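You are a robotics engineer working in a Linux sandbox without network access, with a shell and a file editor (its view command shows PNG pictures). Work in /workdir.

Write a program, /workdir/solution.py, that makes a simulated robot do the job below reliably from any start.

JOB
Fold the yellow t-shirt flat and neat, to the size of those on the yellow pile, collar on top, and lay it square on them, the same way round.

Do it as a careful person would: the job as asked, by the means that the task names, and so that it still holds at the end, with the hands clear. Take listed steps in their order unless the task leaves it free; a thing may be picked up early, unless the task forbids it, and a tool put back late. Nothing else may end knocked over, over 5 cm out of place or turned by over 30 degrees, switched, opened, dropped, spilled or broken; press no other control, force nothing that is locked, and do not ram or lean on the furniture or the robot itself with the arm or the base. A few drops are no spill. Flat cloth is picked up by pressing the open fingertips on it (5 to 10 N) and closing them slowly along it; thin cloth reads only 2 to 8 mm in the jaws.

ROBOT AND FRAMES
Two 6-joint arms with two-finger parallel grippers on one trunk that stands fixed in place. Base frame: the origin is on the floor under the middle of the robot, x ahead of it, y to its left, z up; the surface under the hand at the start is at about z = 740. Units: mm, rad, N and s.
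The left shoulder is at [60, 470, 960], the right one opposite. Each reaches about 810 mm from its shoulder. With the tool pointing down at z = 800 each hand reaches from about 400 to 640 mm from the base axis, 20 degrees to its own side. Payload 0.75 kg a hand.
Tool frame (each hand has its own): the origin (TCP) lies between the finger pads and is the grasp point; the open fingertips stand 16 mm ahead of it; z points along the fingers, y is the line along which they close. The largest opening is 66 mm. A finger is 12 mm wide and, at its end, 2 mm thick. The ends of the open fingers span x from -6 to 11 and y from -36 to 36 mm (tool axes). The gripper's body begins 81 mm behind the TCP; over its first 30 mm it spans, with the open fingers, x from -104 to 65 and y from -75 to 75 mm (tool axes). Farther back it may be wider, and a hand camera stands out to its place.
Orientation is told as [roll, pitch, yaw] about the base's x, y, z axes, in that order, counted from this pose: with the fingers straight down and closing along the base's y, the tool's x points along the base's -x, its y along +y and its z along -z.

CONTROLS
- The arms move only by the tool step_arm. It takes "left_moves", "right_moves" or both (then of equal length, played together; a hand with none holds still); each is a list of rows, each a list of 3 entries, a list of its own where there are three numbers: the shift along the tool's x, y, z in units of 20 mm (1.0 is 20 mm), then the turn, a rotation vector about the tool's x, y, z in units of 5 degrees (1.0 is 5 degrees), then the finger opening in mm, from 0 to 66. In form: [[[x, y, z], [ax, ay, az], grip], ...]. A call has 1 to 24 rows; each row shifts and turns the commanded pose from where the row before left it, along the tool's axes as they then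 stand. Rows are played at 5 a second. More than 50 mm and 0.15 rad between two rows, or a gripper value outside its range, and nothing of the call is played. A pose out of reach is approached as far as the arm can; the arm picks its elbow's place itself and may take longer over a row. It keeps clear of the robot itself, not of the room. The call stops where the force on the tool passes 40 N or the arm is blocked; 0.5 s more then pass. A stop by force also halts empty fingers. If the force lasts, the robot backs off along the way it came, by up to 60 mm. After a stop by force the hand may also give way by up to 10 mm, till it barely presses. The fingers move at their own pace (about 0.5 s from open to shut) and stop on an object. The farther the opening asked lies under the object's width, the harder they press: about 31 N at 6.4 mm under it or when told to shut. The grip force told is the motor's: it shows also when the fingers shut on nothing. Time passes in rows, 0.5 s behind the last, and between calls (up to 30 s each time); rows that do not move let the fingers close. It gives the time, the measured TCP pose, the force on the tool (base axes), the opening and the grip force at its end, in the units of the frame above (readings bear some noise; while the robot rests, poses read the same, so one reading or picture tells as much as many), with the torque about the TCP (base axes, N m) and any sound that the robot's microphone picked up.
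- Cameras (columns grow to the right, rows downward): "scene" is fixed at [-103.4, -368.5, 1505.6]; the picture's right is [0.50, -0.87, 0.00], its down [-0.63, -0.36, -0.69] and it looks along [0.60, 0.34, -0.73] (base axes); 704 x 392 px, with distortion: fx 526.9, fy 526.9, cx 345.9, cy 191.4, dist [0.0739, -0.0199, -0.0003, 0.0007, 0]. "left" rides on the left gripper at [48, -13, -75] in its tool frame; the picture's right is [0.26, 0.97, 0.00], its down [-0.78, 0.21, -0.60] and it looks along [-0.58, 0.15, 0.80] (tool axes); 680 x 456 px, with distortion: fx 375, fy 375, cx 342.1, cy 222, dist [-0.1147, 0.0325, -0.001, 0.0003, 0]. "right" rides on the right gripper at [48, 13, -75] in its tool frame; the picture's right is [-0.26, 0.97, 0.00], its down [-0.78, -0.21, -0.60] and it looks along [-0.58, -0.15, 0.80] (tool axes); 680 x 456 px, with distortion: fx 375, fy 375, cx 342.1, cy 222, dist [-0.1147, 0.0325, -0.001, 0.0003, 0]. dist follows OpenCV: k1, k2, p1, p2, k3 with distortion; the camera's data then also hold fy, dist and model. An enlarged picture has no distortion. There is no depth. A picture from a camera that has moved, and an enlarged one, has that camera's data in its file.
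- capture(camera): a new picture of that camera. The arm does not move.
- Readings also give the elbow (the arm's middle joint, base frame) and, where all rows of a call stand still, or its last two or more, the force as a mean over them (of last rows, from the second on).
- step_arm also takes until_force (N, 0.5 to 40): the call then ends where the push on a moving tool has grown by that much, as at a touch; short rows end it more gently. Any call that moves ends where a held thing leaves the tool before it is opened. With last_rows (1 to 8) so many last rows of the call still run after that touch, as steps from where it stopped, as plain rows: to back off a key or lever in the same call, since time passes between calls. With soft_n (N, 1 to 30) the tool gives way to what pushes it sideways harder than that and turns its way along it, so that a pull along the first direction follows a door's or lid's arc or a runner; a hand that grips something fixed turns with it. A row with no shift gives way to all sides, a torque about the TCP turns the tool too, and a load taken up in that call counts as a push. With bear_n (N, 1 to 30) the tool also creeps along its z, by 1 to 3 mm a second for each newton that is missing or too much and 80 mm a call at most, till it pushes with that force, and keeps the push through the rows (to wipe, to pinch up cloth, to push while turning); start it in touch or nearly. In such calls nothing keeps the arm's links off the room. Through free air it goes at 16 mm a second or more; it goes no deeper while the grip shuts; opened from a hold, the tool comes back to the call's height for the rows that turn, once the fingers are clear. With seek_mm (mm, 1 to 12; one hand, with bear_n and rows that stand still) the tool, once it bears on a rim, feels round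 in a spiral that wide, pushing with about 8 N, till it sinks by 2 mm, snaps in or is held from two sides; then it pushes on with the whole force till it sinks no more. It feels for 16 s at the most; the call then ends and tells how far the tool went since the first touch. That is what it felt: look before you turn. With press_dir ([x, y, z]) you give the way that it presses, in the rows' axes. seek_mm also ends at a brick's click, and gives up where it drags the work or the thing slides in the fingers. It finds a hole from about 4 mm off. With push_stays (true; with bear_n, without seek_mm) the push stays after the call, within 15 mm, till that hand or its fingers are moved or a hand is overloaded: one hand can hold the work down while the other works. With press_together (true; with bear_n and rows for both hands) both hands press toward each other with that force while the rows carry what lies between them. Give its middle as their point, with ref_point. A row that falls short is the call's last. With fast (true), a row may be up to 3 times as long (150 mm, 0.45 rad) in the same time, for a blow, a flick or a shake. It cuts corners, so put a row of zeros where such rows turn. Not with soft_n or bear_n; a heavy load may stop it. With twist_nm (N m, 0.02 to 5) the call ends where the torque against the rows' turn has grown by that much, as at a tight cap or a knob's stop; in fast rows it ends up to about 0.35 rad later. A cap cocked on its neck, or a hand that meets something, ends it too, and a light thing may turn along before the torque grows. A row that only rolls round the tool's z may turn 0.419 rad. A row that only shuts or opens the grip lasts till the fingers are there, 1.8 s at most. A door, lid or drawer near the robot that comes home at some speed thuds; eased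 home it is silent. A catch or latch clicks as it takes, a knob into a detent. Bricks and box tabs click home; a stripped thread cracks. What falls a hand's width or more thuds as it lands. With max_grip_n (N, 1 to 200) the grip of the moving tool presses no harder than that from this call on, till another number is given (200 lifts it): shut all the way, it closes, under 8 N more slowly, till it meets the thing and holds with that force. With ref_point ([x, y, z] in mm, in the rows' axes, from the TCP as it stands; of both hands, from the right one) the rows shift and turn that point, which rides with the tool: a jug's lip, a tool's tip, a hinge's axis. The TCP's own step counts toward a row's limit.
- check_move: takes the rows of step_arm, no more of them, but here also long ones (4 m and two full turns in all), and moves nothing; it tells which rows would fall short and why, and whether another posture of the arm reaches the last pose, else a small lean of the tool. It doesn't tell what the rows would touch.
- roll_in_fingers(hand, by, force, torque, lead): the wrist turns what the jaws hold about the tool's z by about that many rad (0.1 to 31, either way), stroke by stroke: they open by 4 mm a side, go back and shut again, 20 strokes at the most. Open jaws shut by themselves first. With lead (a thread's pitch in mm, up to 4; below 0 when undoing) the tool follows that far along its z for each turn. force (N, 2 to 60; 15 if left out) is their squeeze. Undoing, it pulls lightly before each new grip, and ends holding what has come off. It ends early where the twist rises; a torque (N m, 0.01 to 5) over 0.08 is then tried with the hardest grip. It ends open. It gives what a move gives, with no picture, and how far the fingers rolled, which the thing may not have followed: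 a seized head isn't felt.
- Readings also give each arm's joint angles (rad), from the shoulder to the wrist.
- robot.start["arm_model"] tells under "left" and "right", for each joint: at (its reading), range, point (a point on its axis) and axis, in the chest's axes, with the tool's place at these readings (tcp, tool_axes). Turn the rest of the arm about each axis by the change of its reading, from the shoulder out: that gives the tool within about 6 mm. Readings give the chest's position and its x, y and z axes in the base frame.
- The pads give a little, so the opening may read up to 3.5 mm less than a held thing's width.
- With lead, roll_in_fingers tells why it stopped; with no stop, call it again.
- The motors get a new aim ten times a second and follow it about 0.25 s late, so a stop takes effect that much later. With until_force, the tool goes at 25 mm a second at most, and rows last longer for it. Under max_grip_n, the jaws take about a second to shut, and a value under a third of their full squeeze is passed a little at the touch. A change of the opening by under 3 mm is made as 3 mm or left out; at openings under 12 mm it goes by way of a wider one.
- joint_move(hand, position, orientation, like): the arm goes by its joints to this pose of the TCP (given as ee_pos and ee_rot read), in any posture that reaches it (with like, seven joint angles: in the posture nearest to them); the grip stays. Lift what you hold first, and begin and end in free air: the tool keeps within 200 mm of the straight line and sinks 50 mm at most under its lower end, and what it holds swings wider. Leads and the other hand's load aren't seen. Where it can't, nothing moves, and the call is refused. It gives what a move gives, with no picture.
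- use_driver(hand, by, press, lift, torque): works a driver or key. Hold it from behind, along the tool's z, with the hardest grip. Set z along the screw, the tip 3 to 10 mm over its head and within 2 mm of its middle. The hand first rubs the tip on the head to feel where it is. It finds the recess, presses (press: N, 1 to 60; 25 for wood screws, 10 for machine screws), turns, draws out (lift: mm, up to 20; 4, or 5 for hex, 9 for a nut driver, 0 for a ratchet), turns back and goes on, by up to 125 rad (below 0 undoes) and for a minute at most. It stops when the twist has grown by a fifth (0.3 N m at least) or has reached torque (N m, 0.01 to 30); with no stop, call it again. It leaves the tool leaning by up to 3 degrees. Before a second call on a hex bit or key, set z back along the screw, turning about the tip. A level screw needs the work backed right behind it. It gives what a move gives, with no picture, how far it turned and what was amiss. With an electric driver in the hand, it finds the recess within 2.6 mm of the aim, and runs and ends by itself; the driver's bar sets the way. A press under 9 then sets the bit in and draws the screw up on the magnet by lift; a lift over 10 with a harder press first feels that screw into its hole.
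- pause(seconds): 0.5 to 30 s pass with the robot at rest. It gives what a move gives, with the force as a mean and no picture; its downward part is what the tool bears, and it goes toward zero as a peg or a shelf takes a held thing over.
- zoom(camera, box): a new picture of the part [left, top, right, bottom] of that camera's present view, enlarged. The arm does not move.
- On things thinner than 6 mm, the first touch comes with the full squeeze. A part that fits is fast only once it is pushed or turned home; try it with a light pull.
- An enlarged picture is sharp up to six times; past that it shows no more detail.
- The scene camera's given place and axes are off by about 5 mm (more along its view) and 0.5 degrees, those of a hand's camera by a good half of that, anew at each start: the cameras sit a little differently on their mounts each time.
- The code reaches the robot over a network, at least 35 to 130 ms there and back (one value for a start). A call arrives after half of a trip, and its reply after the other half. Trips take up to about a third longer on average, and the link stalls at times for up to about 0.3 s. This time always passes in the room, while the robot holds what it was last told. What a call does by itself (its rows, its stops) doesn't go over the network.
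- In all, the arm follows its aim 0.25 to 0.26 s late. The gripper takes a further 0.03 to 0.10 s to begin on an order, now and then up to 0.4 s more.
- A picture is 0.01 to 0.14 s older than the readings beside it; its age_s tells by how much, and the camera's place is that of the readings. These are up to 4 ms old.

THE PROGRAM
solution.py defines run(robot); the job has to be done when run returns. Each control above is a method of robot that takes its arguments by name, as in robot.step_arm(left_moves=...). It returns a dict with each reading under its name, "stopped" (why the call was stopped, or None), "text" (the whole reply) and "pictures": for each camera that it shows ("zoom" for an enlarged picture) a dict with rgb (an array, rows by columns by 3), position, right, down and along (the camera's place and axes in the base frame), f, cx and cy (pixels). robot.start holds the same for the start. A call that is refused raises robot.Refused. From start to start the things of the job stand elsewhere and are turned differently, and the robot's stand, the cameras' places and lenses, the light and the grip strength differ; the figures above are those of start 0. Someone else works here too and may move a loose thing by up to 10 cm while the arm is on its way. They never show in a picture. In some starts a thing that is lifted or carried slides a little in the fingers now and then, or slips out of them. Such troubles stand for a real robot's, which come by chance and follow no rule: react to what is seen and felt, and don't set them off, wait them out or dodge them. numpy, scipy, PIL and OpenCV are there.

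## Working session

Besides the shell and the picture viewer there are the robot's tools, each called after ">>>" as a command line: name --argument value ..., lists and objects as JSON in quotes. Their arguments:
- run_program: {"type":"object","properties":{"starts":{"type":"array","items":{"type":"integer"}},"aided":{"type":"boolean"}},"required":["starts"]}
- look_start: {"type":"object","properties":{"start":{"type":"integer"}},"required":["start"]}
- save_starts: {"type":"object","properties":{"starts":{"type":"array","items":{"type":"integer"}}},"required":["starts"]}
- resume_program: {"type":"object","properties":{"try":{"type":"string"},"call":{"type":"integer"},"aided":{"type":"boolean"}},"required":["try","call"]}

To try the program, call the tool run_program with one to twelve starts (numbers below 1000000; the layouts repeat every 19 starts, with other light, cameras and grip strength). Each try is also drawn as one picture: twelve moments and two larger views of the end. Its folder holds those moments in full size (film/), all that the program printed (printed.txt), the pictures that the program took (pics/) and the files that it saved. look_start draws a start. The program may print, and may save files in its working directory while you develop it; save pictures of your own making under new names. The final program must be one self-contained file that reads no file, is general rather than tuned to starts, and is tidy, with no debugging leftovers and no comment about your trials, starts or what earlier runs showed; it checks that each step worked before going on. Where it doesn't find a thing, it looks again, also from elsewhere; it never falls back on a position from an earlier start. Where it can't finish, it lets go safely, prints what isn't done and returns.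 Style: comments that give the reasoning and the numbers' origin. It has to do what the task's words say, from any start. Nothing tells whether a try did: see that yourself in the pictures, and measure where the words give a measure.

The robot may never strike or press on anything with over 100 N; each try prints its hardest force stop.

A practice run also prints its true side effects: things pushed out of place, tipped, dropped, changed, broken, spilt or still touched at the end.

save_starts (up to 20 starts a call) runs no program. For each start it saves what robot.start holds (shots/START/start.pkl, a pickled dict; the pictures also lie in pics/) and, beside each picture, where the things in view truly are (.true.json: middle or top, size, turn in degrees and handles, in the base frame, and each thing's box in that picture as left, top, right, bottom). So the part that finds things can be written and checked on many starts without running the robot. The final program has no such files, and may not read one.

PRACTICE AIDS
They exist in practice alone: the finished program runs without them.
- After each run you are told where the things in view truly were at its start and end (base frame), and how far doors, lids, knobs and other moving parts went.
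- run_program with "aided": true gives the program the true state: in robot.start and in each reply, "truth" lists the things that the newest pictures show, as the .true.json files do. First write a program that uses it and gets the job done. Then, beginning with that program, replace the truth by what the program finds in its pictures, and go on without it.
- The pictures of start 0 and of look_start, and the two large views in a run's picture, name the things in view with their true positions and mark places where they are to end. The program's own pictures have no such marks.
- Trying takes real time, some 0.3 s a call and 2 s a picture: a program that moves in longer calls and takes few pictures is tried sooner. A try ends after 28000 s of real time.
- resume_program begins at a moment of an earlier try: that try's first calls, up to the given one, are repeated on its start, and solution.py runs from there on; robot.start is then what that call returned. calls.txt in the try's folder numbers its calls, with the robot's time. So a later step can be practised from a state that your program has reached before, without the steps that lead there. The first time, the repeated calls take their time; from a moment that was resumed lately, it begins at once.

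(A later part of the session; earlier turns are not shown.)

```bash
cd /workdir && cat src/d_shirt.py src/e_work.py
```

```text
# --------------------------------------------------------------- the shirt

# The shirt lying flat, measured in top views, in mm from the middle of its
# hem: (toward the collar, to one side).
HEM = (0, 155)
ARMPIT = (250, 153)
CUFF = (243, 188)
SLEEVE = (322, 238)
SHOULDER = (390, 122)
NECK = (427, 53)
PRINT = (283, 0)      # the middle of the red print on its front
PRINT_AREA = 3950.0
HALF_SHAPE = np.array([(0, 0), HEM, ARMPIT, CUFF, SLEEVE, SHOULDER, (412, 68), NECK, (413, 25), (412, 0)], float)
SHAPE = np.concatenate([HALF_SHAPE, HALF_SHAPE[-2:0:-1] * (1, -1)])
FLAT_AREA = cv2.contourArea(np.float32(SHAPE))
ROLL = 3.0            # a fold is round: its edge lies this much short of its line
PRESSED = 9.0         # the folded shirt's thickness under a fingertip


class Cloth:
    """A garment as it is seen from above."""

    def __init__(self, mask, red, heights):
        self.mask = mask
        self.points = places(mask)
        self.heights = heights[mask]
        # The print shows no weave, so heights on it are guesses.
        woven = heights[mask & (cv2.dilate(np.uint8(red), disc(6)) == 0)]
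        self.lump = np.ptp(np.percentile(woven, [50, 96])) if len(woven) else np.inf
        self.edge = outline(mask)
        self.near_edge = cKDTree(self.edge)
        self.centre = self.points.mean(0)
        self.area = len(self.points) * CELL ** 2
        self.red = places(red & mask)
        self.print_share = len(self.red) * CELL ** 2 / PRINT_AREA

    def tips(self):
        """The outline's corners: places with cloth on less than 40 % of their surroundings."""
        share = cv2.filter2D(np.float32(self.mask), -1, disc(24) / disc(24).sum())
        columns, rows = np.int32(to_cells(self.edge)).T
        share = ndimage.gaussian_filter1d(share[rows, columns], 1.5, mode="wrap")
        return self.edge[(share < 0.4) & (share == ndimage.minimum_filter1d(share, 25, mode="wrap"))]

    def inward(self, spot):
        return unit(self.points[length(self.points - spot) < 40].mean(0) - spot)

    def corner(self, spot, outward, within=45):
        """The outline's outermost point near a spot."""
        distances = length(self.edge - spot)
        near = self.edge[distances < max(within, distances.min() + 15)]
        return near[near @ outward > (near @ outward).max() - 2].mean(0)

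    def rim(self, start, outward, inset=0.0):
        """Where the line from start leaves the cloth for good, less an inset."""
        offsets = self.points - start
        on_line = np.abs(offsets @ across(outward)) < 5
        require(on_line.any(), "the shirt does not lie as expected")
        return start + ((offsets[on_line] @ outward).max() - inset) * outward

    def agreement(self, points):
        """How well points run along the outline, from 0 to 1."""
        return np.mean(1 / (1 + (self.near_edge.query(points)[0] / 14) ** 4))

    def box(self, hint):
        """The rectangle round the cloth, with its up nearest to the hint.

        It is turned as most of the outline runs, so stray bits do not skew it.
        """
        angles = heading(hint) + np.radians(np.arange(-45, 45, 0.5))
        chords = heading(np.roll(self.edge, 25, axis=0) - self.edge)
        votes = np.exp(4 * np.cos(4 * (chords[:, None] - angles))).sum(0)
        frame = Frame(self.centre, direction(angles[votes.argmax()]))
        low, high = np.percentile(frame.local(self.edge), [0, 100], axis=0)
        return Frame(frame.place((low + high) / 2), frame.up, high - low)

    @cached_property
    def flat_shape(self):
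        """The frame in which the flat shape fits best, tried with each tip as a hem corner.

        Folds only take cloth inside the flat shape, so cloth beyond it counts against a fit.
        """
        dots, best = dotted(np.r_[SHAPE, SHAPE[:1]]), (-np.inf, Frame(self.centre, LEFT[:2]))
        for tip, side, swing in itertools.product(self.tips(), (1, -1), (-0.2, 0.0, 0.2)):
            frame = Frame(tip, direction(heading(self.inward(tip)) + side * np.pi / 4 + swing))
            frame.origin = tip - frame.way(HEM, side)
            for reach in np.linspace(35, 12, 12):   # draw the shape toward the nearest outline points
                placed = frame.place(dots)
                distances, nearest = self.near_edge.query(placed)
                weights = 1 / (1 + (distances / reach) ** 4)
                pivot = np.average(placed, 0, weights)
                pulls, levers = self.edge[nearest] - placed, across(placed - pivot)
                twist = weights @ (pulls * levers).sum(1) / (weights @ length(levers) ** 2)
                frame = Frame(frame.origin + np.average(pulls, 0, weights) + twist * across(frame.origin - pivot),
                              direction(heading(frame.up) + twist))
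            inside = cv2.fillPoly(np.zeros(self.mask.shape, np.uint8), [np.int32(to_cells(frame.place(SHAPE)))], 1)
            score = self.agreement(frame.place(dots)) - 2 * np.mean(inside[self.mask] == 0)
            if self.print_share > 0.5:
                score += 0.15 * np.exp(-(length(frame.place(PRINT) - self.red.mean(0)) / 50) ** 2)
            best = max(best, (score, frame), key=lambda fit: fit[0])
        return best[1]


# ------------------------------------------------------------------ skills

@dataclass
class Grab:
    """Where a hand pinches the cloth, and the line along which it closes."""

    spot: np.ndarray
    closing: np.ndarray
    opening: float = 34.0
    thickness: float = 0.0   # of the cloth under the fingertips, where it has many layers


class Worker:
    """What the robot can do: look, calibrate itself and move cloth."""

    def __init__(self, robot):
        self.robot = robot
        self.motion = Motion(robot)
        self.room = self.motion.room
        self.arms = self.left, self.right = self.motion.arms
        self.scene = None   # the fixed camera's colour masks at the last look

    def view(self, arm):
        return View(self.robot.capture(camera=arm.name)["pictures"][arm.name], arm)

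    def views_from(self, stops, target=None):
        """Pictures of a target, or else straight down; each stop maps arms to their camera's (x, y, height)."""
        views = []
        for stop in stops:
            poses = {arm: camera_pose(arm, above((x, y), height),
                                      above((x, y - 15 * arm.side) if target is None else target, 0),
                                      np.pi + 0.25 * arm.side) for arm, (x, y, height) in stop.items()}
            self.motion.swing({arm: poses.get(arm) or arm.rest for arm in self.arms}, dict.fromkeys(self.arms, OPEN))
            views += [self.view(arm) for arm in stop]
        return views

    def look(self, stops, target=None, height=3.0):
        return TopView(self.views_from(stops, target), height)

    def look_closely(self, spot, height):
        """A place in the right arm's half of the table, seen by its camera from four sides."""
        middle = np.clip(spot, (380, self.room.right + 210), (560, -150))
        eyes = middle + [(70, 90), (70, -60), (-60, -60), (-60, 90)]
        return self.look([{self.right: (x, y, 440)} for x, y in eyes], spot, height)

    def scene_colours(self):
        """The fixed camera's colour masks, without the arms: in bright light they look like the table."""
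        view = View(self.robot.capture(camera="scene")["pictures"]["scene"])
        balls = [arm.balls(arm.angles(arm.actual)) for arm in self.arms]
        balls += [np.linspace(arm.shoulder, lower[-1], 5) for arm, lower in zip(self.arms, balls)]
        return view.colours() & view.shows_past(np.concatenate(balls), 70)

    def check_unmoved(self):
        """In the fixed camera, cloth and bare table must not have changed places since the look."""
        (yellow, _, table), (yellow_now, _, table_now) = self.scene, self.scene_colours()
        changed = ndimage.binary_opening((yellow & table_now) | (table & yellow_now), np.ones((3, 3)))
        if changed.sum() > 100 + 0.02 * yellow.sum():
            raise Interrupted("something was moved since the last look")

    def calibrate(self, target, views):
        """Find how far the joints truly stand from their readings."""
        views = list(views)
        for arm in self.arms:
            for pose in calibration_poses(arm, target):
                self.motion.swing({arm: pose, self.motion.other(arm): self.motion.other(arm).rest})
                views.append(self.view(arm))
        return fit_offsets(self.arms, views)

    def plan(self, options):
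        """The grabs, stations and poses of the first option that the arms can do.

        An option is (grabs, way): two grabs are for the left and right hand, one for the right.
        """
        for grabs, way in options:
            tips = np.array([(*grab.spot, self.room.ground(grab.spot, grab.opening / 2) + grab.thickness) for grab in grabs])
            start = [Station(tips, care=0.6, pressing=True)]
            stations = subdivide(start + ([] if way[0].pressing else [Station(tips + 15 * UP)]) + way)
            for station in stations:
                if not station.pressing:   # the fingers pass over the pile, never through it
                    station.tips = np.array(station.tips, float)
                    station.tips[:, 2] = np.maximum(station.tips[:, 2], 1.3 * self.room.ground(station.tips[:, :2], 35))
            arms = self.arms[-len(grabs):]
            try:
                return dict(zip(arms, grabs)), stations, self.motion.plan(arms, [g.closing for g in grabs], stations)[0]
            except Unreachable:
                continue
        raise Unreachable("the cloth is out of reach")

    def move_cloth(self, options, exact=False):
        """Pinch, carry along a way and let go at its end."""
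        grabs, stations, poses = self.plan(options)
        motion, arms = self.motion, list(grabs)
        rows = [row for first, last, station in zip(poses[1:], poses[2:], stations[2:])
                for row in motion.line(first, last, 0, station.step, fast=station.step > 50)]
        self.approach(poses[0], grabs)
        try:
            self.press(poses[0])
            self.close_slowly(arms)
            motion.play(motion.line(poses[0], poses[1], 0, 8))
            self.check_hold(arms, "missed")
            self.carry(rows, fast=any(station.step > 50 for station in stations))
            self.check_hold(arms, "lost")
            if exact:
                self.home_in(poses[-1])
        finally:
            self.let_go(arms)

    def slide_cloth(self, options):
        """Slide folded cloth under the right hand's open fingertips.

        Its layers grip each other better than the table, so it moves as one piece.
        """
        grabs, _, poses = self.plan(options)
        motion, arm = self.motion, self.right
        self.approach(poses[0], grabs)
        try:
            self.press(poses[0])
            depth = (arm.aim[0] - poses[0][arm][0]) * UP
            poses = [{arm: (pose[arm][0] + depth, pose[arm][1])} for pose in poses]
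            motion.play([row for first, last in zip(poses, poses[1:]) for row in motion.line(first, last, arm.grip, 20)])
            self.home_in(poses[-1])
        finally:
            motion.play([{arm: ((arm.aim[0] + lift * UP, arm.aim[1]), arm.grip)} for lift in (10, 25, 50, 90)])

    def home_in(self, poses):
        """Make up for what friction has held back along the table, by 12 mm at a time."""
        for arm, (tip, _) in list(poses.items()) * 2:
            miss = np.clip(tip - arm.actual[0], -12, 12) * (1, 1, 0)
            if length(miss) > 4:
                self.motion.play([{arm: ((arm.aim[0] + miss, arm.aim[1]), arm.grip)}])

    def carry(self, rows, fast):
        """If the cloth slips from one of two hands, the other still lays it down."""
        try:
            self.motion.play(rows, fast)
        except Interrupted:
            holding = [arm for arm in rows[0] if arm.holds]
            if not 0 < len(holding) < len(rows[0]):
                raise
            here = np.argmin([length(row[holding[0]][0][0] - holding[0].aim[0]) for row in rows])
            self.motion.play(rows[here + 1:])

    @staticmethod
    def check_hold(arms, verb):
        for arm in arms:
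            if not arm.holds:
                raise Interrupted(f"the {arm.name} hand {verb} the cloth")

    def approach(self, poses, grabs):
        goals = {arm: (poses[arm][0] + 80 * UP, poses[arm][1]) if arm in poses else arm.rest for arm in self.arms}
        self.motion.swing(goals, {arm: grab.opening for arm, grab in grabs.items()})

    def press(self, poses):
        """Set the open fingertips on the cloth with the task's 5 to 10 N."""
        trim = dict.fromkeys(poses, 0)

        def lower(*heights):
            self.motion.play([{arm: ((tip + trim[arm] + height * UP, axes), arm.grip)
                               for arm, (tip, axes) in poses.items()} for height in heights])

        lower(50, 25)
        self.check_unmoved()
        trim = {arm: arm.aim[0] - arm.actual[0] for arm in poses}   # what friction holds back
        friction = {arm: arm.force[2] for arm in poses}
        lower(12, 4, 0)
        for _ in range(5):
            light = [arm for arm in poses if arm.force[2] - friction[arm] < 5]
            if not light:
                break
            trim.update({arm: trim[arm] - 2.5 * UP for arm in light})
            lower(0)

    def close_slowly(self, arms):
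        """In six steps, nodding by a millimetre: a row that stood quite still would wait for the fingers."""
        steps = [(-(i % 2), 1 - i / 6) for i in range(1, 7)] + [(1, 0), (2, 0)]
        self.motion.play([{arm: ((arm.aim[0] + nod * UP, arm.aim[1]), share * arm.grip) for arm in arms}
                          for nod, share in steps])

    def let_go(self, arms):
        """Open a little and draw the fingers out of the cloth along themselves."""
        def row(back, up, opening):
            return {arm: ((arm.aim[0] - back * arm.aim[1][:, 2] + up * UP, arm.aim[1]), opening) for arm in arms}

        self.motion.play([row(0, 2, 22), row(0, 4, 22), row(0, 6, 22), row(12, 10, 22), row(25, 20, 30),
                          row(30, 55, 30), row(35, 80, 30)])
```

```bash
cd /workdir && head -c 29000 src/f_job.py
```

```text
# ----------------------------------------------------------------- the job

VAR = dict(d=16, inset=14, opening=40, wring=2.3, taut=5, glide=50, side_h=(395, 375), lax=0, rs=40, handicap=15, close=17)


def tip_grab(cloth, tip, depth=14):
    inward = cloth.inward(tip)
    return Grab(tip + depth * inward, across(inward))


def towing(start, goal, hitch):
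    """The frames that a packet passes from start to goal, towed by its point `hitch`.

    Sliding on its whole underside, it trails like a cart whose axle lies
    behind its middle by (radius of gyration) squared over the hitch's distance.
    """
    axle = -hitch * (start.size @ start.size / 12) / (hitch @ hitch)
    first, last = start.place(axle), goal.place(axle)
    handle = unit(hitch) * length(last - first) / 3
    controls = np.array([first, first + start.way(handle), last - goal.way(handle), last])
    curve, shares = BPoly(controls[:, None], [0, 1]), np.linspace(0, 1, 13)
    ups = direction(heading(curve(shares, 1)) - heading(hitch))
    return [Frame(point - Frame(point, up).way(axle), up, start.size) for point, up in zip(curve(shares), ups)]


def hitches(size):
    """Points by a packet's right edge where a pinch takes all layers, each with its way outward.

    The surer one is in the corner of the fold; the other keeps 40 mm from where the hem ends.
    """
    rims = [(-size / 2, unit([-1, -1])), (size / 2 * (1, -1) - (VAR["rs"], 0), unit([0, -1]))]
    return [(rim - 17 * outward, outward) for rim, outward in rims]


def check_rectangle(cloth, box, size, name):
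    """The task's measures, less 3 mm for the cameras: size within 25 mm, nothing sticking out by 15."""
    up, left = box.axes
    bulges = []
    for outward, along, (depth, breadth) in ((left, up, box.size[::-1]), (-left, up, box.size[::-1]),
                                             (-up, left, box.size)):
        rims = [cloth.rim(box.origin + share * breadth * along, outward) for share in np.linspace(-0.35, 0.35, 9)]
        bulges.append(depth / 2 - np.median((rims - box.origin) @ outward))
    log("  RECT", name, box.origin, np.degrees(heading(box.up)).round(), box.size, "bulges", np.array(bulges),
        "fill", round(cloth.area / np.prod(box.size), 2), "lump", round(cloth.lump, 1),
        "print", box.local(cloth.red.mean(0)) - (box.size[0] / 2, 0) if len(cloth.red) else "")
    require(np.all(np.abs(box.size - size) < 22 + VAR["lax"]), f"{name} is not of the right size")
    require(max(bulges) < 14 + VAR["lax"], f"something sticks out of {name}")


class Job(Worker):
    """The steps of the job. Each one first checks that the shirt lies as it needs it."""

    def __init__(self, robot):
        super().__init__(robot)
        # Four views of the table's middle, so that the fingers hide nothing.
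        self.table_stops = [{arm: (x, y * arm.side - 30, 520) for arm in self.arms}
                            for x, y in ((500, 125), (400, 190))]
        self.more_stops = [{self.left: (330, 60, 560), self.right: (520, -400, 520)}]
        self.steps = [self.spread, self.fold_first_side, self.fold_second_side, self.fold_in_half,
                      self.slide_to_runway, self.tow_onto_pile, self.square_up]
        self.blind_moves = self.side_moves = 0

    def work(self, due=1, moves=50):
        """Look, and take the step that is due or else the last one before it that fits."""
        tried = []
        for _ in range(moves):
            shirt = self.see_shirt()
            # Aim well within the task's 25 mm, but do not pull the shirt about for the last few.
            if self.lies_on_pile(shirt, (VAR["close"], 20, 23, 25)[tried[-3:].count(self.square_up)]):
                return
            for step in self.steps[due::-1]:
                try:
                    require(step == self.spread or tried[-3:] != [step] * 3, "three tries of this step were in vain")
                    step(shirt)
                except (Untidy, Unreachable) as trouble:
                    log("  NOT", step.__name__, trouble)
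                    if self.steps.index(step) == due > 1:
                        print(f"Going back: {trouble}.")
                    continue
                except Interrupted as trouble:
                    print(f"Looking again: {trouble}.")
                break
            log("  DID", step.__name__)
            tried.append(step)
            due = self.steps.index(step) + 1
        raise GiveUp("the shirt does not lie neatly folded on the pile")

    # Looking

    def yellow_things(self, top, least_area=8000):
        return pieces(top.cloth & (MAP[..., 1] < self.room.left + 15), least_area)

    def prepare(self):
        """Calibrate the arms on the shirt's weave, then find the table's edges and the pile."""
        views = []
        for stops in (self.table_stops, self.more_stops):
            views += self.views_from(stops)
            centres = [places(mask).mean(0) for view in views
                       for mask in self.yellow_things(TopView([view], 30), 5000)]
            # Both hands' cameras must get near it, so it has to lie between the arms.
            centres = [centre for centre in centres if abs(centre[1]) < 270]
            if centres and self.calibrate(above(np.median(centres, axis=0), 22), views) > 0.6:
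                break
        else:
            raise GiveUp("the shirt was not seen well enough to calibrate the arms; it is not folded")
        room = self.room
        for x in (440, 330, 550):
            views += self.views_from([{self.right: (x, y, 500)} for y in (-330, -450)])
            top = TopView(views)
            room.near, room.far, room.left, room.right = top.table_edges()
            things = [Cloth(mask, top.red, top.relief(mask)) for mask in self.yellow_things(top)]
            if len(things) >= 2:
                break
        else:
            raise GiveUp("the shirt and the yellow pile were not both found; the shirt is not folded")
        # The pile is the one that fills its rectangle and shows the whole print.
        pile = max(things, key=lambda thing: thing.area / np.prod(thing.box(AHEAD[:2]).size) + 0.2 * thing.print_share)
        room.pile, room.pile_height = pile.box(AHEAD[:2]), np.median(pile.heights)
        self.see_pile()

    def shirt_mask(self, top):
        """The cloth that holds the shirt, if any, and whether the pile is a part of it."""
        footprint = self.room.pile.outside(MAP[..., :2]) < 0
        things = [(mask, np.mean(mask[footprint]) > 0.1) for mask in self.yellow_things(top)]
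        return min(things, key=lambda thing: thing[1], default=(None, False))

    def see_shirt(self):
        for stops in (self.table_stops, self.more_stops + self.table_stops):
            top = self.look(stops)
            self.scene = self.scene_colours()
            mask, joined = self.shirt_mask(top)
            x, y = self.room.pile.origin if mask is None else places(mask).mean(0)
            if joined or x > 540 or y < -200:   # at the rim of those views
                top = self.look_closely((x, y), 10)
                mask, joined = self.shirt_mask(top)
            if joined:
                shirt = self.over_pile(TopView(top.views, self.room.pile_height + 15))
            else:
                shirt = None if mask is None else Cloth(mask, top.red, top.relief(mask))
            if shirt:
                return shirt
        raise GiveUp("the shirt is no longer to be seen; it is not folded and on the pile")

    def over_pile(self, top):
        """The shirt where it touches the pile: what rises over the pile's top or lies beyond it."""
        mask = np.any(self.yellow_things(top), axis=0)
        heights = top.relief(mask)
        mask &= (heights > self.room.pile_height + 14) | (self.room.pile.outside(MAP[..., :2]) > 12)
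        parts = pieces(cv2.morphologyEx(np.uint8(ndimage.binary_fill_holes(mask)), cv2.MORPH_OPEN, disc(8)), 12000)
        return Cloth(parts[0], top.red, heights) if parts else None

    def see_pile(self):
        """Measure the pile's top shirt. Its print lies toward the end without the collar."""
        room = self.room
        top = self.look_closely(room.pile.origin, room.pile_height - 5)
        footprint = room.pile.outside(MAP[..., :2]) < 0
        mask = max(self.yellow_things(top), key=lambda mask: mask[footprint].sum(), default=footprint)
        red, heights = top.red, top.relief(mask)
        level = cv2.morphologyEx(np.uint8(mask & (heights > 0.65 * room.pile_height)), cv2.MORPH_OPEN, disc(10))
        for part in pieces(ndimage.binary_fill_holes(level), 20000):
            top = Cloth(part, red, heights)
            frame = top.box(AHEAD[:2])
            long_way = frame.axes[np.argmax(frame.size)]
            if top.print_share > 0.3:
                room.pile = top.box(long_way * np.sign(long_way @ (frame.origin - top.red.mean(0))))
                room.pile.size += 7   # its rounded edges reach a little beyond the level top
                room.pile_height = np.median(top.heights)
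                return
        raise Interrupted("the pile's top was not made out")

    # Spreading

    def spread(self, shirt):
        """Hang the shirt by ever better points until it lies flat, face up, collar to the left.

        Hung by any tip, a true corner sinks lowest. Hung by both of these,
        one half falls open and shows a sleeve and the hem corner below it.
        Hung by those two, the whole shirt opens.
        """
        shape, blind_moves = shirt.flat_shape, self.blind_moves % 3
        side = self.open_side(shirt) if self.side_moves < 3 else None
        try:
            if side and shape.up[1] > -0.3:
                self.blind_moves, self.side_moves = 0, self.side_moves + 1
                return self.hang_by_side(shirt, side)
            if blind_moves and not side and np.ptp(shirt.edge, axis=0).sum() > 480:   # it is drawn out
                self.blind_moves += 1
                return self.hang_by_ends(shirt, again=blind_moves == 2)
        except Unreachable:
            pass
        self.blind_moves, self.side_moves = 1, 0
        # The tips that stick out most, best on the far side, where there is room.
        tips = sorted(shirt.edge, key=lambda tip: -length(tip - shirt.centre) - 0.3 * tip[0])[::25]
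        if side:   # the collar lies to the right: bring its end round
            tips.insert(0, shirt.corner(shape.place(NECK, side), shape.up))
        return self.drag_out(shirt, tips)

    @staticmethod
    def side_corners(shirt, shape, side):
        return (shirt.corner(shape.place(SLEEVE, side), shape.way((0.4, 1), side)),
                shirt.corner(shape.place(HEM, side), shape.way((-1, 1), side)))

    def open_side(self, shirt):
        """The side, 1 or -1, whose sleeve and hem corner lie nearest to their places, if any does."""
        shape = shirt.flat_shape
        if shirt.area < 0.55 * FLAT_AREA or shirt.agreement(shape.place(dotted(SHAPE))) < 0.35:
            return None
        misses = {}
        for side in (1, -1):
            sleeve, hem = self.side_corners(shirt, shape, side)
            miss = length(np.array([sleeve, hem]) - shape.place([SLEEVE, HEM], side))
            if np.all(miss < (80, 45)) and 305 < length(sleeve - hem) < 375:
                misses[side] = miss.sum()
        return min(misses, key=misses.get, default=None)

    def drag_out(self, shirt, tips):
        """Hang the shirt by one tip and draw it out across the table, tip to the left."""
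        near = max(300, self.room.near + 50)

        def option(tip, share):
            grab = tip_grab(shirt, tip)
            twist = share * wrap(np.radians(130) - heading(grab.spot - shirt.centre))
            return [grab], [Station([(*grab.spot, 300)]), Station([(600, -210, 470)], twist / 2),
                            Station([(near / 2 + 290, -40, 210)], twist), Station([(near, 110, 12)], twist)]

        self.move_cloth(option(tip, share) for tip in tips for share in (1, 0.5, 0))

    def hang_by_ends(self, shirt, again):
        """Hang it by its two ends or, if that has not opened it, by one and what then hung lowest."""
        edge = shirt.edge[::2]
        ends = edge[list(np.unravel_index(length(edge[:, None] - edge).argmax(), (len(edge),) * 2))]
        right, left = sorted(ends, key=lambda end: end @ (-0.3, 1))
        if again:
            right = edge[np.argmax(np.abs((edge - left) @ across(unit(right - left))) + 0.3 * length(edge - left))]
        grabs = [tip_grab(shirt, left), tip_grab(shirt, right)]
        # Ends that lie far apart are taut already, and the tufts in the jaws take up cloth.
        span = 0.92 * length(grabs[0].spot - grabs[1].spot) + 25
        self.hang_and_lay(grabs, span, 390 if again else 340,
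                          away=True, near=max(295, self.room.near + 40), left=self.room.left - 60)

    def hang_by_side(self, shirt, side):
        """Laid back the way it came up, the shirt keeps its face; laid the other way, it turns over."""
        grabs = [tip_grab(shirt, corner) for corner in self.side_corners(shirt, shirt.flat_shape, side)]
        # 345 mm is the way between the two pinches round the armpit, just taut.
        self.hang_and_lay(grabs, 345, np.array(VAR["side_h"]), away=(side < 0) == (shirt.print_share > 0.15),
                          near=max(250, self.room.near), left=min(135, self.room.left - 68), glide=VAR["glide"])

    def hang_and_lay(self, grabs, span, height, away, near, left, glide=0):
        """Hang the shirt between the hands and draw it down onto the table, away from the robot or toward it."""
        twist = wrap(np.pi / 2 - heading(grabs[0].spot - grabs[1].spot))
        sense = 1 if away else -1

        def way(spare):
            first, last = (near + 0.6 * spare, 605 - spare)[::sense]

            def at(x, heights, **more):
                return Station([(x, y - 0.6 * spare, z) for y, z in zip((left, left - span), heights * np.ones(2))],
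                               twist, **more)

            return [Station([(*grab.spot, 100) for grab in grabs]), at(last - 50 * sense, height),
                    at(first, height, step=80), *[at(first + glide * sense, height - glide)] * (glide > 0),
                    at(first + (120 + 0.3 * glide) * sense, 110, step=70), at(last - 65 * sense, 40),
                    at(last, 10, lean=(-0.6 * sense, 0), care=0.8, step=30)]

        self.move_cloth((grabs, way(spare)) for spare in (0, 25, 50))

    # Folding

    @property
    def widths(self):
        """The strip's width at the shoulders and at the hem.

        Soft folds spread by about 10 mm, and the hem half is to hide under the other.
        """
        return self.room.pile.size[1] - np.array([14, 22])

    def fold_first_side(self, shirt):
        """Lift the far fold line and lay the shirt back face down, with that side folded on top."""
        shape = shirt.flat_shape
        require(shirt.print_share > 0.6 and shirt.area > 0.8 * FLAT_AREA and shape.up[1] > 0.7,
                "the shirt does not lie open, face up and with its collar to the left")
        for line in ([(0, 50), HEM, (100, 155)], [(412, 0), NECK, (398, 100)]):
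            # A tuck that two hangings have left is small enough to fall out in this one.
            require(shirt.agreement(shape.place(dotted(line), -1)) > (0.7 if self.side_moves < 2 else 0.4),
                    "the far hem corner or shoulder is out of place")
        out = shape.way((0, -1))
        shoulder, hem = self.widths / 2 + ROLL
        neck = shirt.corner(shape.place(NECK, -1), shape.up, 25)
        corner = self.side_corners(shirt, shape, -1)[1]
        if length(corner - shape.place(HEM, -1)) > 22:   # it is tucked under
            corner = shape.place(HEM, -1)
        spots = [shirt.rim(neck + (shoulder - NECK[1]) * out, shape.up, 18),
                 shirt.rim(corner + (hem - HEM[1]) * out, -shape.up, 14)]
        self.blind_moves = self.side_moves = 0
        self.hang_and_lay([Grab(spot, out) for spot in spots], length(spots[0] - spots[1]) + 15, 335,
                          away=False, near=max(265, self.room.near + 22), left=min(165, self.room.left - 55))

    def fold_second_side(self, shirt):
        """Carry the far sleeve and hem corner over to their mirror places."""
        rows = np.linspace(*np.percentile(shirt.points[:, 1], [8, 88]), 15)
        crease = np.array([shirt.rim(np.array([400, y]), -AHEAD[:2]) for y in rows])
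        up = unit([np.polyfit(crease[:, 1], crease[:, 0], 1)[0], 1])
        out = -across(up)
        shape = Frame(shirt.rim(crease.mean(0) + self.widths.mean() / 2 * out, -up), up)
        sleeve = shirt.corner(shape.place(SLEEVE, -1), shape.way((0.2, -1)), 60)
        hem = self.side_corners(shirt, shape, -1)[1]
        misses = length(np.array([sleeve, hem]) - shape.place([SLEEVE, HEM], -1))
        log("  first side", np.ptp(crease @ out), misses, shape.local(np.array([sleeve, hem])).ravel())
        require(shirt.print_share < 0.15 and np.ptp(crease @ out) < 18 and np.all(misses < (40, 30)),
                "the first side's fold is not straight and flat")
        grabs = [Grab(tip_grab(shirt, sleeve, 18).spot, out), Grab(hem + 14 * up - 13 * out, out)]
        flaps = [(grab.spot - crease.mean(0)) @ out - width for grab, width in zip(grabs, self.widths)]

        def at(share, rise, **more):   # the tuft in the jaws takes up 15 mm of each flap
            return Station([(*(grab.spot - share * (2 * flap - 2 * ROLL - 15) * out + taut * up), 14 + rise * flap)
                            for grab, flap, taut in zip(grabs, flaps, (4, -4))], step=25, **more)

        way = [at(0.2, 0.4), at(0.5, 0.55), at(0.8, 0.35), at(1, 0, lean=0.8 * out, care=1)]
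        self.move_cloth([(grabs, way)])

    def fold_in_half(self, shirt):
        """Roll the shoulders over to the hem, which brings the front and the collar on top.

        The hands stay low, so that the sleeves never hang and slump. They keep the
        shoulders taut and yaw outward, or the collar would stay curled back.
        """
        strip = shirt.box(LEFT[:2])
        up, left = strip.axes
        require(shirt.print_share < 0.15, "the strip does not lie face down")
        check_rectangle(shirt, strip, (NECK[0] + 8, self.widths[0]), "the strip")
        sides = (-left, left)   # the far shoulder is in reach of the left hand only
        edges = [shirt.rim(strip.place((strip.size[0] / 2 - 45, 0)), side, VAR["d"]) for side in sides]
        grabs = [Grab(shirt.rim(edge, up, VAR["inset"]), unit(up + side), VAR["opening"]) for edge, side in zip(edges, sides)]

        def at(ahead, height, wring, **more):
            return Station([(*(grab.spot + ahead * up + VAR["taut"] * side), height) for grab, side in zip(grabs, sides)],
                           step=25, wring=wring * VAR["wring"], **more)

        def way(extra):
            # The lift draws the hem 65 mm nearer to the left arm, and the extra if need be.
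            # The fold moves half as far as the hands, and its roll adds 13 mm to the packet.
            end = 65 + extra - 2 * (self.room.pile.size[0] - 13)
            return [at(25 + 0.4 * extra, 100 + 0.9 * extra, 0.4), at(0.5 * end, 80, 0.6), at(0.85 * end, 80, 0.9),
                    at(end, 30, 1, lean=0.8 * up, care=0.5)]

        self.move_cloth((grabs, way(extra)) for extra in (0, 20, 40, 60))

    # Stacking

    def rough_packet(self, shirt):
        """The folded shirt's rectangle. The print tells where the collar is."""
        require(shirt.print_share > 0.6, "the packet does not lie face up")
        packet = shirt.box(shirt.centre - shirt.red.mean(0))
        require(np.all(np.abs(packet.size - self.room.pile.size) < 45), "the packet has lost its shape")
        return packet

    def neat_packet(self, shirt):
        packet = self.rough_packet(shirt)
        check_rectangle(shirt, packet, self.room.pile.size, "the packet")
        collar = packet.local(shirt.red.mean(0)) + (NECK[0] - PRINT[0], 0)
        require(np.all(np.abs(collar - (packet.size[0] / 2, 0)) < 20 + VAR["lax"]), "the collar is not in the middle of its end")
        require(shirt.lump < 14 + VAR["lax"], "the packet is not smooth")
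        return packet

    def lies_apart(self, shirt):
        return self.room.pile.outside(shirt.edge).min() > 0

    def has_room(self, packet, gap):
        """On the table, clear of the walls and by that gap of the pile."""
        room, corners = self.room, packet.corners()
        return (np.all((corners > (room.near - 20, room.right + 20)) & (corners < (room.far - 20, room.left)))
                and room.pile.outside(dotted(corners[[0, 1, 2, 3, 0]])).min() > gap)

    def runways(self, size):
        """Places from which a hitch leads the packet onto the pile, the straightest first."""
        pile = self.room.pile
        (corner, _), (side, _) = hitches(size)
        courses = [(bend, corner, bend) for bend in range(0, 46, 5)]
        courses += [(bend + VAR["handicap"], side, -bend) for bend in range(0, 46, 5)]
        for _, hitch, bend in sorted(courses, key=lambda course: course[0]):
            up = direction(heading(pile.up) + np.radians(bend))
            bearing = direction(heading(pile.way(-hitch)) + 0.65 * np.radians(bend))
            packets = (Frame(pile.origin + distance * bearing, up, size) for distance in range(250, 400, 10))
            packet = next((packet for packet in packets if self.has_room(packet, 35)), None)
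            if packet and length(packet.origin - self.right.shoulder[:2]) < 690:   # the reach for pressing
                yield packet

    def slide_to_runway(self, shirt):
        packet = self.neat_packet(shirt)
        require(self.lies_apart(shirt), "the packet has stopped on the pile's edge")
        self.see_pile()

        def options():
            for goal in self.runways(packet.size):
                stops = [(packet.origin + goal.origin) / 2, *grid((400, -200), (660, 20), 30, 0)[..., :2].reshape(-1, 2)]
                stops.sort(key=lambda stop: length(stop - packet.origin) ** 2 + length(stop - goal.origin) ** 2)
                for stop in stops:   # round the pile by way of a stop, turning all along
                    track = np.r_[dotted([packet.origin, stop, goal.origin], 45), [goal.origin]]
                    twists = np.linspace(0, angle_from(packet.up, goal.up), len(track))
                    frames = [Frame(spot, up, packet.size) for spot, up in zip(track, direction(heading(packet.up) + twists))]
                    if all(self.has_room(frame, 15) for frame in frames[1:]):
                        for back in (0, 25, 45):   # pressed nearer to its fold, it can be pushed farther
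                            yield ([Grab(packet.place((-back, 0)), packet.axes[1], 64, PRESSED)],
                                   [Station([(*frame.place((-back, 0)), PRESSED)], angle, care=2, pressing=True)
                                    for frame, angle in zip(frames[1:], twists[1:])])
                        break

        self.slide_cloth(options())

    def tow_onto_pile(self, shirt):
        """Only the right arm reaches the pile, and a packet that hung from one hand would fall open."""
        if self.lies_apart(shirt):
            packet = self.neat_packet(shirt)
            self.see_pile()
        else:   # it has slipped from the fingers on the way up
            packet = self.rough_packet(shirt)
        pile = self.room.pile
        course = pile.origin - packet.origin
        hitch, outward = max(hitches(packet.size), key=lambda hitch: unit(packet.way(hitch[0])) @ course)
        require(50 < length(course) < 430 and all(abs(angle_from(frame.way(hitch), course)) < 0.6
                                                  for frame in (packet, pile)), "the packet does not point at the pile")
        outward = packet.way(outward)
        spot = shirt.rim(packet.place(hitch), outward, 17)
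        hitch = packet.local(spot)
        frames = towing(packet, pile, hitch)[1:]
        spots = np.array([frame.place(hitch) for frame in frames])
        # The hitch rides 75 mm over the pile, so that the edges beside it clear the pile's.
        heights = np.minimum(self.room.ground(spot, 0) + 20 + 1.5 * length(spots - spot),
                             self.room.pile_height + np.minimum(20 + 0.6 * length(spots - spots[-1]), 75))
        draw([spots], closed=False)
        way = [Station([(*place, height)], angle_from(packet.up, frame.up), step=22)
               for frame, place, height in zip(frames, spots, heights)]
        self.move_cloth([([Grab(spot, outward, 52, PRESSED - 3)], way)], exact=True)

    def square_up(self, shirt):
        """Draw the packet into line by its leading part; twisted about its middle, it would wrinkle."""
        packet, pile = self.rough_packet(shirt), self.room.pile
        shift, twist = pile.origin - packet.origin, angle_from(packet.up, pile.up)
        require(length(shift) < 60 and abs(twist) < 0.5, "the packet has not arrived on the pile")
        # A pull turns it by (shift) x (lever) / (radius of gyration) squared.
        lever = np.clip(twist * (packet.size @ packet.size / 12) / max(length(shift), 1), -70, 70)
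        point = packet.local(packet.origin + Frame(0, unit(shift)).way((np.sqrt(75 ** 2 - lever ** 2), -lever)))
        grab = Grab(packet.place(point), unit(across(packet.way(point))), 50, PRESSED)
        goal = Station([(*pile.place(point), self.room.ground(pile.origin, 0) + PRESSED)], twist, care=2, pressing=True)
        self.slide_cloth([([grab], [goal])])

    def lies_on_pile(self, shirt, tolerance):
        pile = self.room.pile
        if length(shirt.centre - pile.origin) > 50:
            return False
        try:
            packet = self.neat_packet(shirt)
        except Untidy:
            return False
        miss = np.abs(pile.local(packet.corners()) - pile.local(pile.corners())).max()
        log("  STACK off", pile.local(packet.origin), np.degrees(angle_from(pile.up, packet.up)).round(1), "corners", miss.round(1))
        return miss < tolerance
```

```bash
cd /workdir && tail -c +29001 src/f_job.py; cat dev/dbg.py dev/which.py dev/h1.py; ls dev runs | head -120
```

```text
# ---- development only
import pickle, time, traceback
LOGF=None
def log(*a):
    global LOGF
    if LOGF is None: LOGF=open('log.txt','w')
    with np.printoptions(precision=1,suppress=True,legacy='1.25'): print(*a,file=LOGF,flush=True)
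class Spy:
    def __init__(s,robot):
        s.r=robot; s.start=robot.start; s.Refused=robot.Refused; s.t0=time.time(); s.truth=None; s.pile=None; s.motion=None; s.note(robot.start); s.n=0
        if 'arm_model' not in s.start:
            s.start=dict(robot.pause(seconds=0.5) if 'left_ee_pos' not in s.start else s.start)
            s.start['arm_model']={h:{'point':[[60,470*g,0]]*3+[[60,470*g,305.9]]*2+[[360,470*g,305.9]]*2,'tcp':[559.8,470*g,305.9]} for h,g in(('left',1),('right',-1))}
    def note(s,r):
        for t in r.get('truth') or []:
            if t['name']=='yellow t-shirt': s.truth=t
            if t['name'].startswith('folded') and t['centre'][2]>762: s.pile=t
    def __getattr__(s,name):
        def f(**k):
            s.n+=1
            try: r=getattr(s.r,name)(**k)
            except s.Refused as e: log(f'  #{s.n} REFUSED',e); raise
            s.note(r)
            if 'left_ee_pos' in r:
                s.last=r; txt=f"  #{s.n} rows {len(k.get('left_moves',[]))} t {r['t']} real {time.time()-s.t0:.0f}"
                for a in s.motion.arms if s.motion else []:
                    a.read(r); e=a.motors[0]-a.sent[0]
                    txt+=' | %s at %s err %s F %s w %s'%(a.name[0],a.actual[0].round().astype(int),e.round().astype(int),np.round(r[a.name+'_force']).astype(int),a.width)
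                log(txt)
                for l in r['text'].split('\n'):
                    if l and not l.startswith(('t:','left_','right_','chest','left joints allow','right joints allow')): log('     >',l)
            return r
        return f
    def tell(s,tag=''):
        if s.truth: log('TRUTH',tag,{k:v for k,v in s.truth.items() if k not in('name','box')})
def mosaic(views,height=3.0,low=(120,-700),high=(820,320),cell=1.0,centre=None):
    pts=grid(low,high,cell,TABLE_Z); pts[...,2]+=height; acc=np.zeros(pts.shape,np.float32); W=np.zeros(pts.shape[:2],np.float32)
    for v in views:
        y,r,t=v.colours(); m=cv2.morphologyEx(np.uint8(y|r|t),cv2.MORPH_CLOSE,np.ones((25,25)))
        m[[0,-1]]=0; m[:,[0,-1]]=0
        px=v.pixels(pts); w=cv2.remap(np.minimum(cv2.distanceTransform(m,cv2.DIST_L2,3),25)/25+0.02,px,None,1)**4
        d=np.float32(v.position-pts); w=w*(d[...,2]/np.linalg.norm(d,axis=-1))**12*(1 if v.arm else 0.02)
        acc+=w[...,None]*cv2.remap(v.rgb,px,None,1); W+=w
    return np.uint8(acc/np.maximum(W,1e-20)[...,None])
NSAVE=[0]; LAST={}
PX=lambda p:np.int32(np.round((np.asarray(p,float)[...,:2]-[120,-700])[...,::-1]))
def save_top(top,tag,lines=(),dots=(),height=3.0,relief=None):
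    NSAVE[0]+=1; LAST['name']=f'top{NSAVE[0]:02d}_{tag}.jpg'; LAST['im']=np.ascontiguousarray(mosaic(top.views,height)[...,::-1])
    draw(lines,dots); dump_views(top.views,f'views{NSAVE[0]:02d}')
    if relief is not None:
        im=cv2.applyColorMap(np.uint8(np.clip((relief+5)/55,0,1)*255),cv2.COLORMAP_TURBO); im[relief==0]=200
        cv2.imwrite(f'rel{NSAVE[0]:02d}.jpg',cv2.resize(im,None,fx=2,fy=2)[40:740,40:1060][::-1,::-1])
def draw(lines=(),dots=(),colour=(255,0,0),closed=True,thick=1):
    if not LAST: return
    for l in lines: cv2.polylines(LAST['im'],[PX(l)],closed,colour,thick)
    for d in dots: cv2.circle(LAST['im'],tuple(PX(d).tolist()),4,(255,0,255),-1)
    cv2.imwrite(LAST['name'],LAST['im'][::-1,::-1],[1,92])
def dump_views(views,name):
    pickle.dump([dict({k:x for k,x in v.__dict__.items() if k not in('masks',)},arm=v.arm.name if v.arm else None,rgb=cv2.imencode('.jpg',v.rgb,[1,97])[1]) for v in views],open(name+'.pkl','wb'))
_wp=Worker.plan
def _m(self,options):
    r=_wp(self,options); grabs=r[0]
    log('MOVE',[(a.name[0],g.spot,np.degrees(heading(g.closing)).round()) for a,g in grabs.items()])
    draw([[g.spot-g.opening/2*unit(g.closing),g.spot+g.opening/2*unit(g.closing)] for g in grabs.values()],colour=(0,120,0),thick=2)
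    return r
Worker.plan=_m
_look=Worker.look
def _l(self,stops,target=None,height=3.0): self.top=_look(self,stops,target,height); self.toph=height; return self.top
Worker.look=_l
TAG=['start']
def _wrap(name,tag):
    f=getattr(Job,name)
    def g(self,*a,**k):
        FILM[0]=FILMS.get(name,0)
        try: r=f(self,*a,**k); TAG[0]=tag; return r
        except (Untidy,Unreachable): raise
        except Interrupted as e: TAG[0]=tag+'X'; log('INTERRUPTED',name,e); raise
        finally: FILM[0]=0
    g.__name__=name; setattr(Job,name,g)
FILMS={}
for n,t in dict(drag_out='drag',hang_by_ends='ends',hang_by_side='side',fold_first_side='first',fold_second_side='strip',fold_in_half='half',slide_to_runway='slid',tow_onto_pile='towed',square_up='squared').items(): _wrap(n,t)
def seen(self,C,tag,base=0):
    log('LOOK',NSAVE[0]+1,tag,'area %.2f print %.2f'%(C.area/FLAT_AREA,C.print_share),'H',np.percentile(C.heights,[5,25,50,75,95])-base,'call',self.robot.n,'middle',C.centre)
    H=np.zeros(C.mask.shape); H[C.mask]=C.heights-base+1e-3
    save_top(self.top,tag,[C.edge],self.robot.truth['own_corners'] if self.robot.truth else (),self.toph,H); self.robot.tell(tag); return C
_ss=Job.see_shirt
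def _s(self):
    C=_ss(self)
    if self.lies_apart(C): return seen(self,C,TAG[0])
    self.toph=60; seen(self,C,TAG[0],self.room.pile_height+5); draw([self.room.pile.corners()],colour=(0,0,255)); log('  pile truth',self.robot.pile and (self.robot.pile['centre'],self.robot.pile['yaw']+90)); return C
Job.see_shirt=_s
_sp=Job.see_pile
def _q(self):
    try: _sp(self)
    finally: dump_views(self.top.views,'pileviews')
    log('PILE',self.room.pile.origin,np.degrees(heading(self.room.pile.up)).round(1),self.room.pile.size,round(self.room.pile_height,1),'truth',self.robot.pile and (self.robot.pile['centre'],self.robot.pile['yaw']+90))
Job.see_pile=_q
_fs=Cloth.flat_shape.func
def _f(self):
    F=_fs(self); log('  fit agreement %.2f'%self.agreement(F.place(dotted(SHAPE))),F.up); draw([F.place(SHAPE)],colour=(0,0,255)); return F
Cloth.flat_shape.func=_f
_cal=Worker.calibrate
def _c(self,t,v):
    q=_cal(self,t,v); log('cal',t,round(q,2),[np.degrees(a.offset) for a in self.arms]); pickle.dump([(a.offset,a.mount) for a in self.arms],open('offsets.pkl','wb')); return q
Worker.calibrate=_c
_plan=Motion.plan
def _p(self,arms,closings,stations):
    t=time.process_time()
    try: poses,cost=_plan(self,arms,closings,stations)
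    except Unreachable as e: log('  unreachable',e,np.array(stations[-1].tips).round().tolist()); raise
    log('  plan cost %.2f cpu %.1f'%(cost,time.process_time()-t),[(a.name[0],'off',np.degrees(wrap(heading(poses[0][a][1][:,1])-heading(c),np.pi)).round(),'z0',poses[0][a][1][:2,2],'z1',poses[-1][a][1][:2,2]) for a,c in zip(arms,closings)],'to',np.array(stations[-1].tips).round().astype(int).tolist())
    return poses,cost
Motion.plan=_p
FILM=[0,0]
_play=Motion.play
def _pl(self,rows,fast=False):
    if not FILM[0] or len(rows)<10 or not any(g==0 for _,g in rows[0].values()): return _play(self,rows,fast)
    for i in range(0,len(rows),FILM[0]):
        _play(self,rows[i:i+FILM[0]],fast); snap(self)
def snap(M):
    p=M.robot.capture(camera='scene')['pictures']['scene']; FILM[1]+=1
    cv2.imwrite(f'snap{FILM[1]:02d}.jpg',np.ascontiguousarray(p['rgb'][...,::-1]))
Motion.play=_pl
PILES={0: (367, -454, 3), 1: (511, -392, -27), 2: (388, -379, 6), 3: (459, -454, -33), 4: (343, -504, 20), 5: (522, -367, -13), 6: (487, -441, -28), 7: (462, -498, -19), 8: (360, -464, -26), 9: (369, -387, 11), 10: (334, -489, 5), 11: (341, -536, 9), 12: (346, -441, 31), 13: (529, -413, -11), 14: (413, -460, 6), 15: (484, -454, -9), 16: (408, -484, 4), 17: (495, -438, -9), 18: (503, -366, 12)}
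def which(J): return min(PILES,key=lambda k:length(J.room.pile.origin-PILES[k][:2])+abs(np.degrees(heading(J.room.pile.up))-PILES[k][2]))
WATCH=(above((300,120),330),tool_axes(np.radians(-62)+np.pi,-1.75))
def side_snap(W):
    p=W.robot.capture(camera='left')['pictures']['left']; FILM[1]+=1
    cv2.imwrite(f'snap{FILM[1]:02d}.jpg',np.ascontiguousarray(p['rgb'][70:340,125:555,::-1]))
def main(robot,f):
    robot=Spy(robot); J=Job(robot); robot.motion=J.motion
    try:
        if 'restore' in globals(): restore(J)
        else: J.prepare()
        log('Room',list(vars(J.room).values())[:4]); pickle.dump(dict(off=[(a.offset,a.mount) for a in J.arms],room=list(vars(J.room).values())[:4],pile=list(vars(J.room.pile).values()),h=J.room.pile_height),open('state.pkl','wb'))
        f(J)
    except Exception as e: log(traceback.format_exc()); print(repr(e)[:100])
ORDER=[0,1,3,4,5,6,7,12,13,15,17,18,2,8,9,10,11,14,16]
def go(J):
    n=which(J); k=ORDER.index(n)
    VAR.update(lax=12,close=12); log('VAR',n,VAR)
    J.work(moves=15)
def run(robot): main(robot,go)
dev:
cache.py
cal1.py
common.py
crops.py
dbg.py
e1.py
e2.py
e3.py
evfit.py
f1.py
f2.py
fake.py
g1.py
g2.py
g3.py
g4.py
g5.py
h1.py
k1.py
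lib0.py
m0.pkl
m3.pkl
m6.pkl
masks.pkl
mv.py
off.py
plans.py
runway.py
seq.py
sheet.py
show.py
slide.py
st.py
state.py
sub.py
tops.py
vis.py
which.py

runs:
002_start1
003_start0
004_start0
005_start0
005_start11
005_start16
005_start4
006_start0
006_start1
006_start11
006_start12
006_start15
006_start2
006_start3
006_start4
006_start5
006_start6
006_start7
006_start9
007_start0
007_start12
007_start14
007_start16
007_start4
007_start7
008_start0
008_start1
008_start12
008_start13
008_start14
008_start15
008_start2
008_start3
008_start4
008_start5
008_start6
008_start7
009_start7
010_start7
011_start7
012_start0
012_start1
012_start12
012_start13
012_start14
012_start15
012_start2
012_start3
012_start4
012_start5
012_start6
012_start7
013_start5
014_start5
015_start5
016_start5
017_start5
018_start5
019_start5
020_start5
021_start5
022_start5
023_start0
023_start1
023_start12
023_start13
023_start14
023_start15
023_start2
023_start3
023_start4
023_start5
023_start6
023_start7
024_start0
024_start1
024_start12
024_start13
024_start14
```

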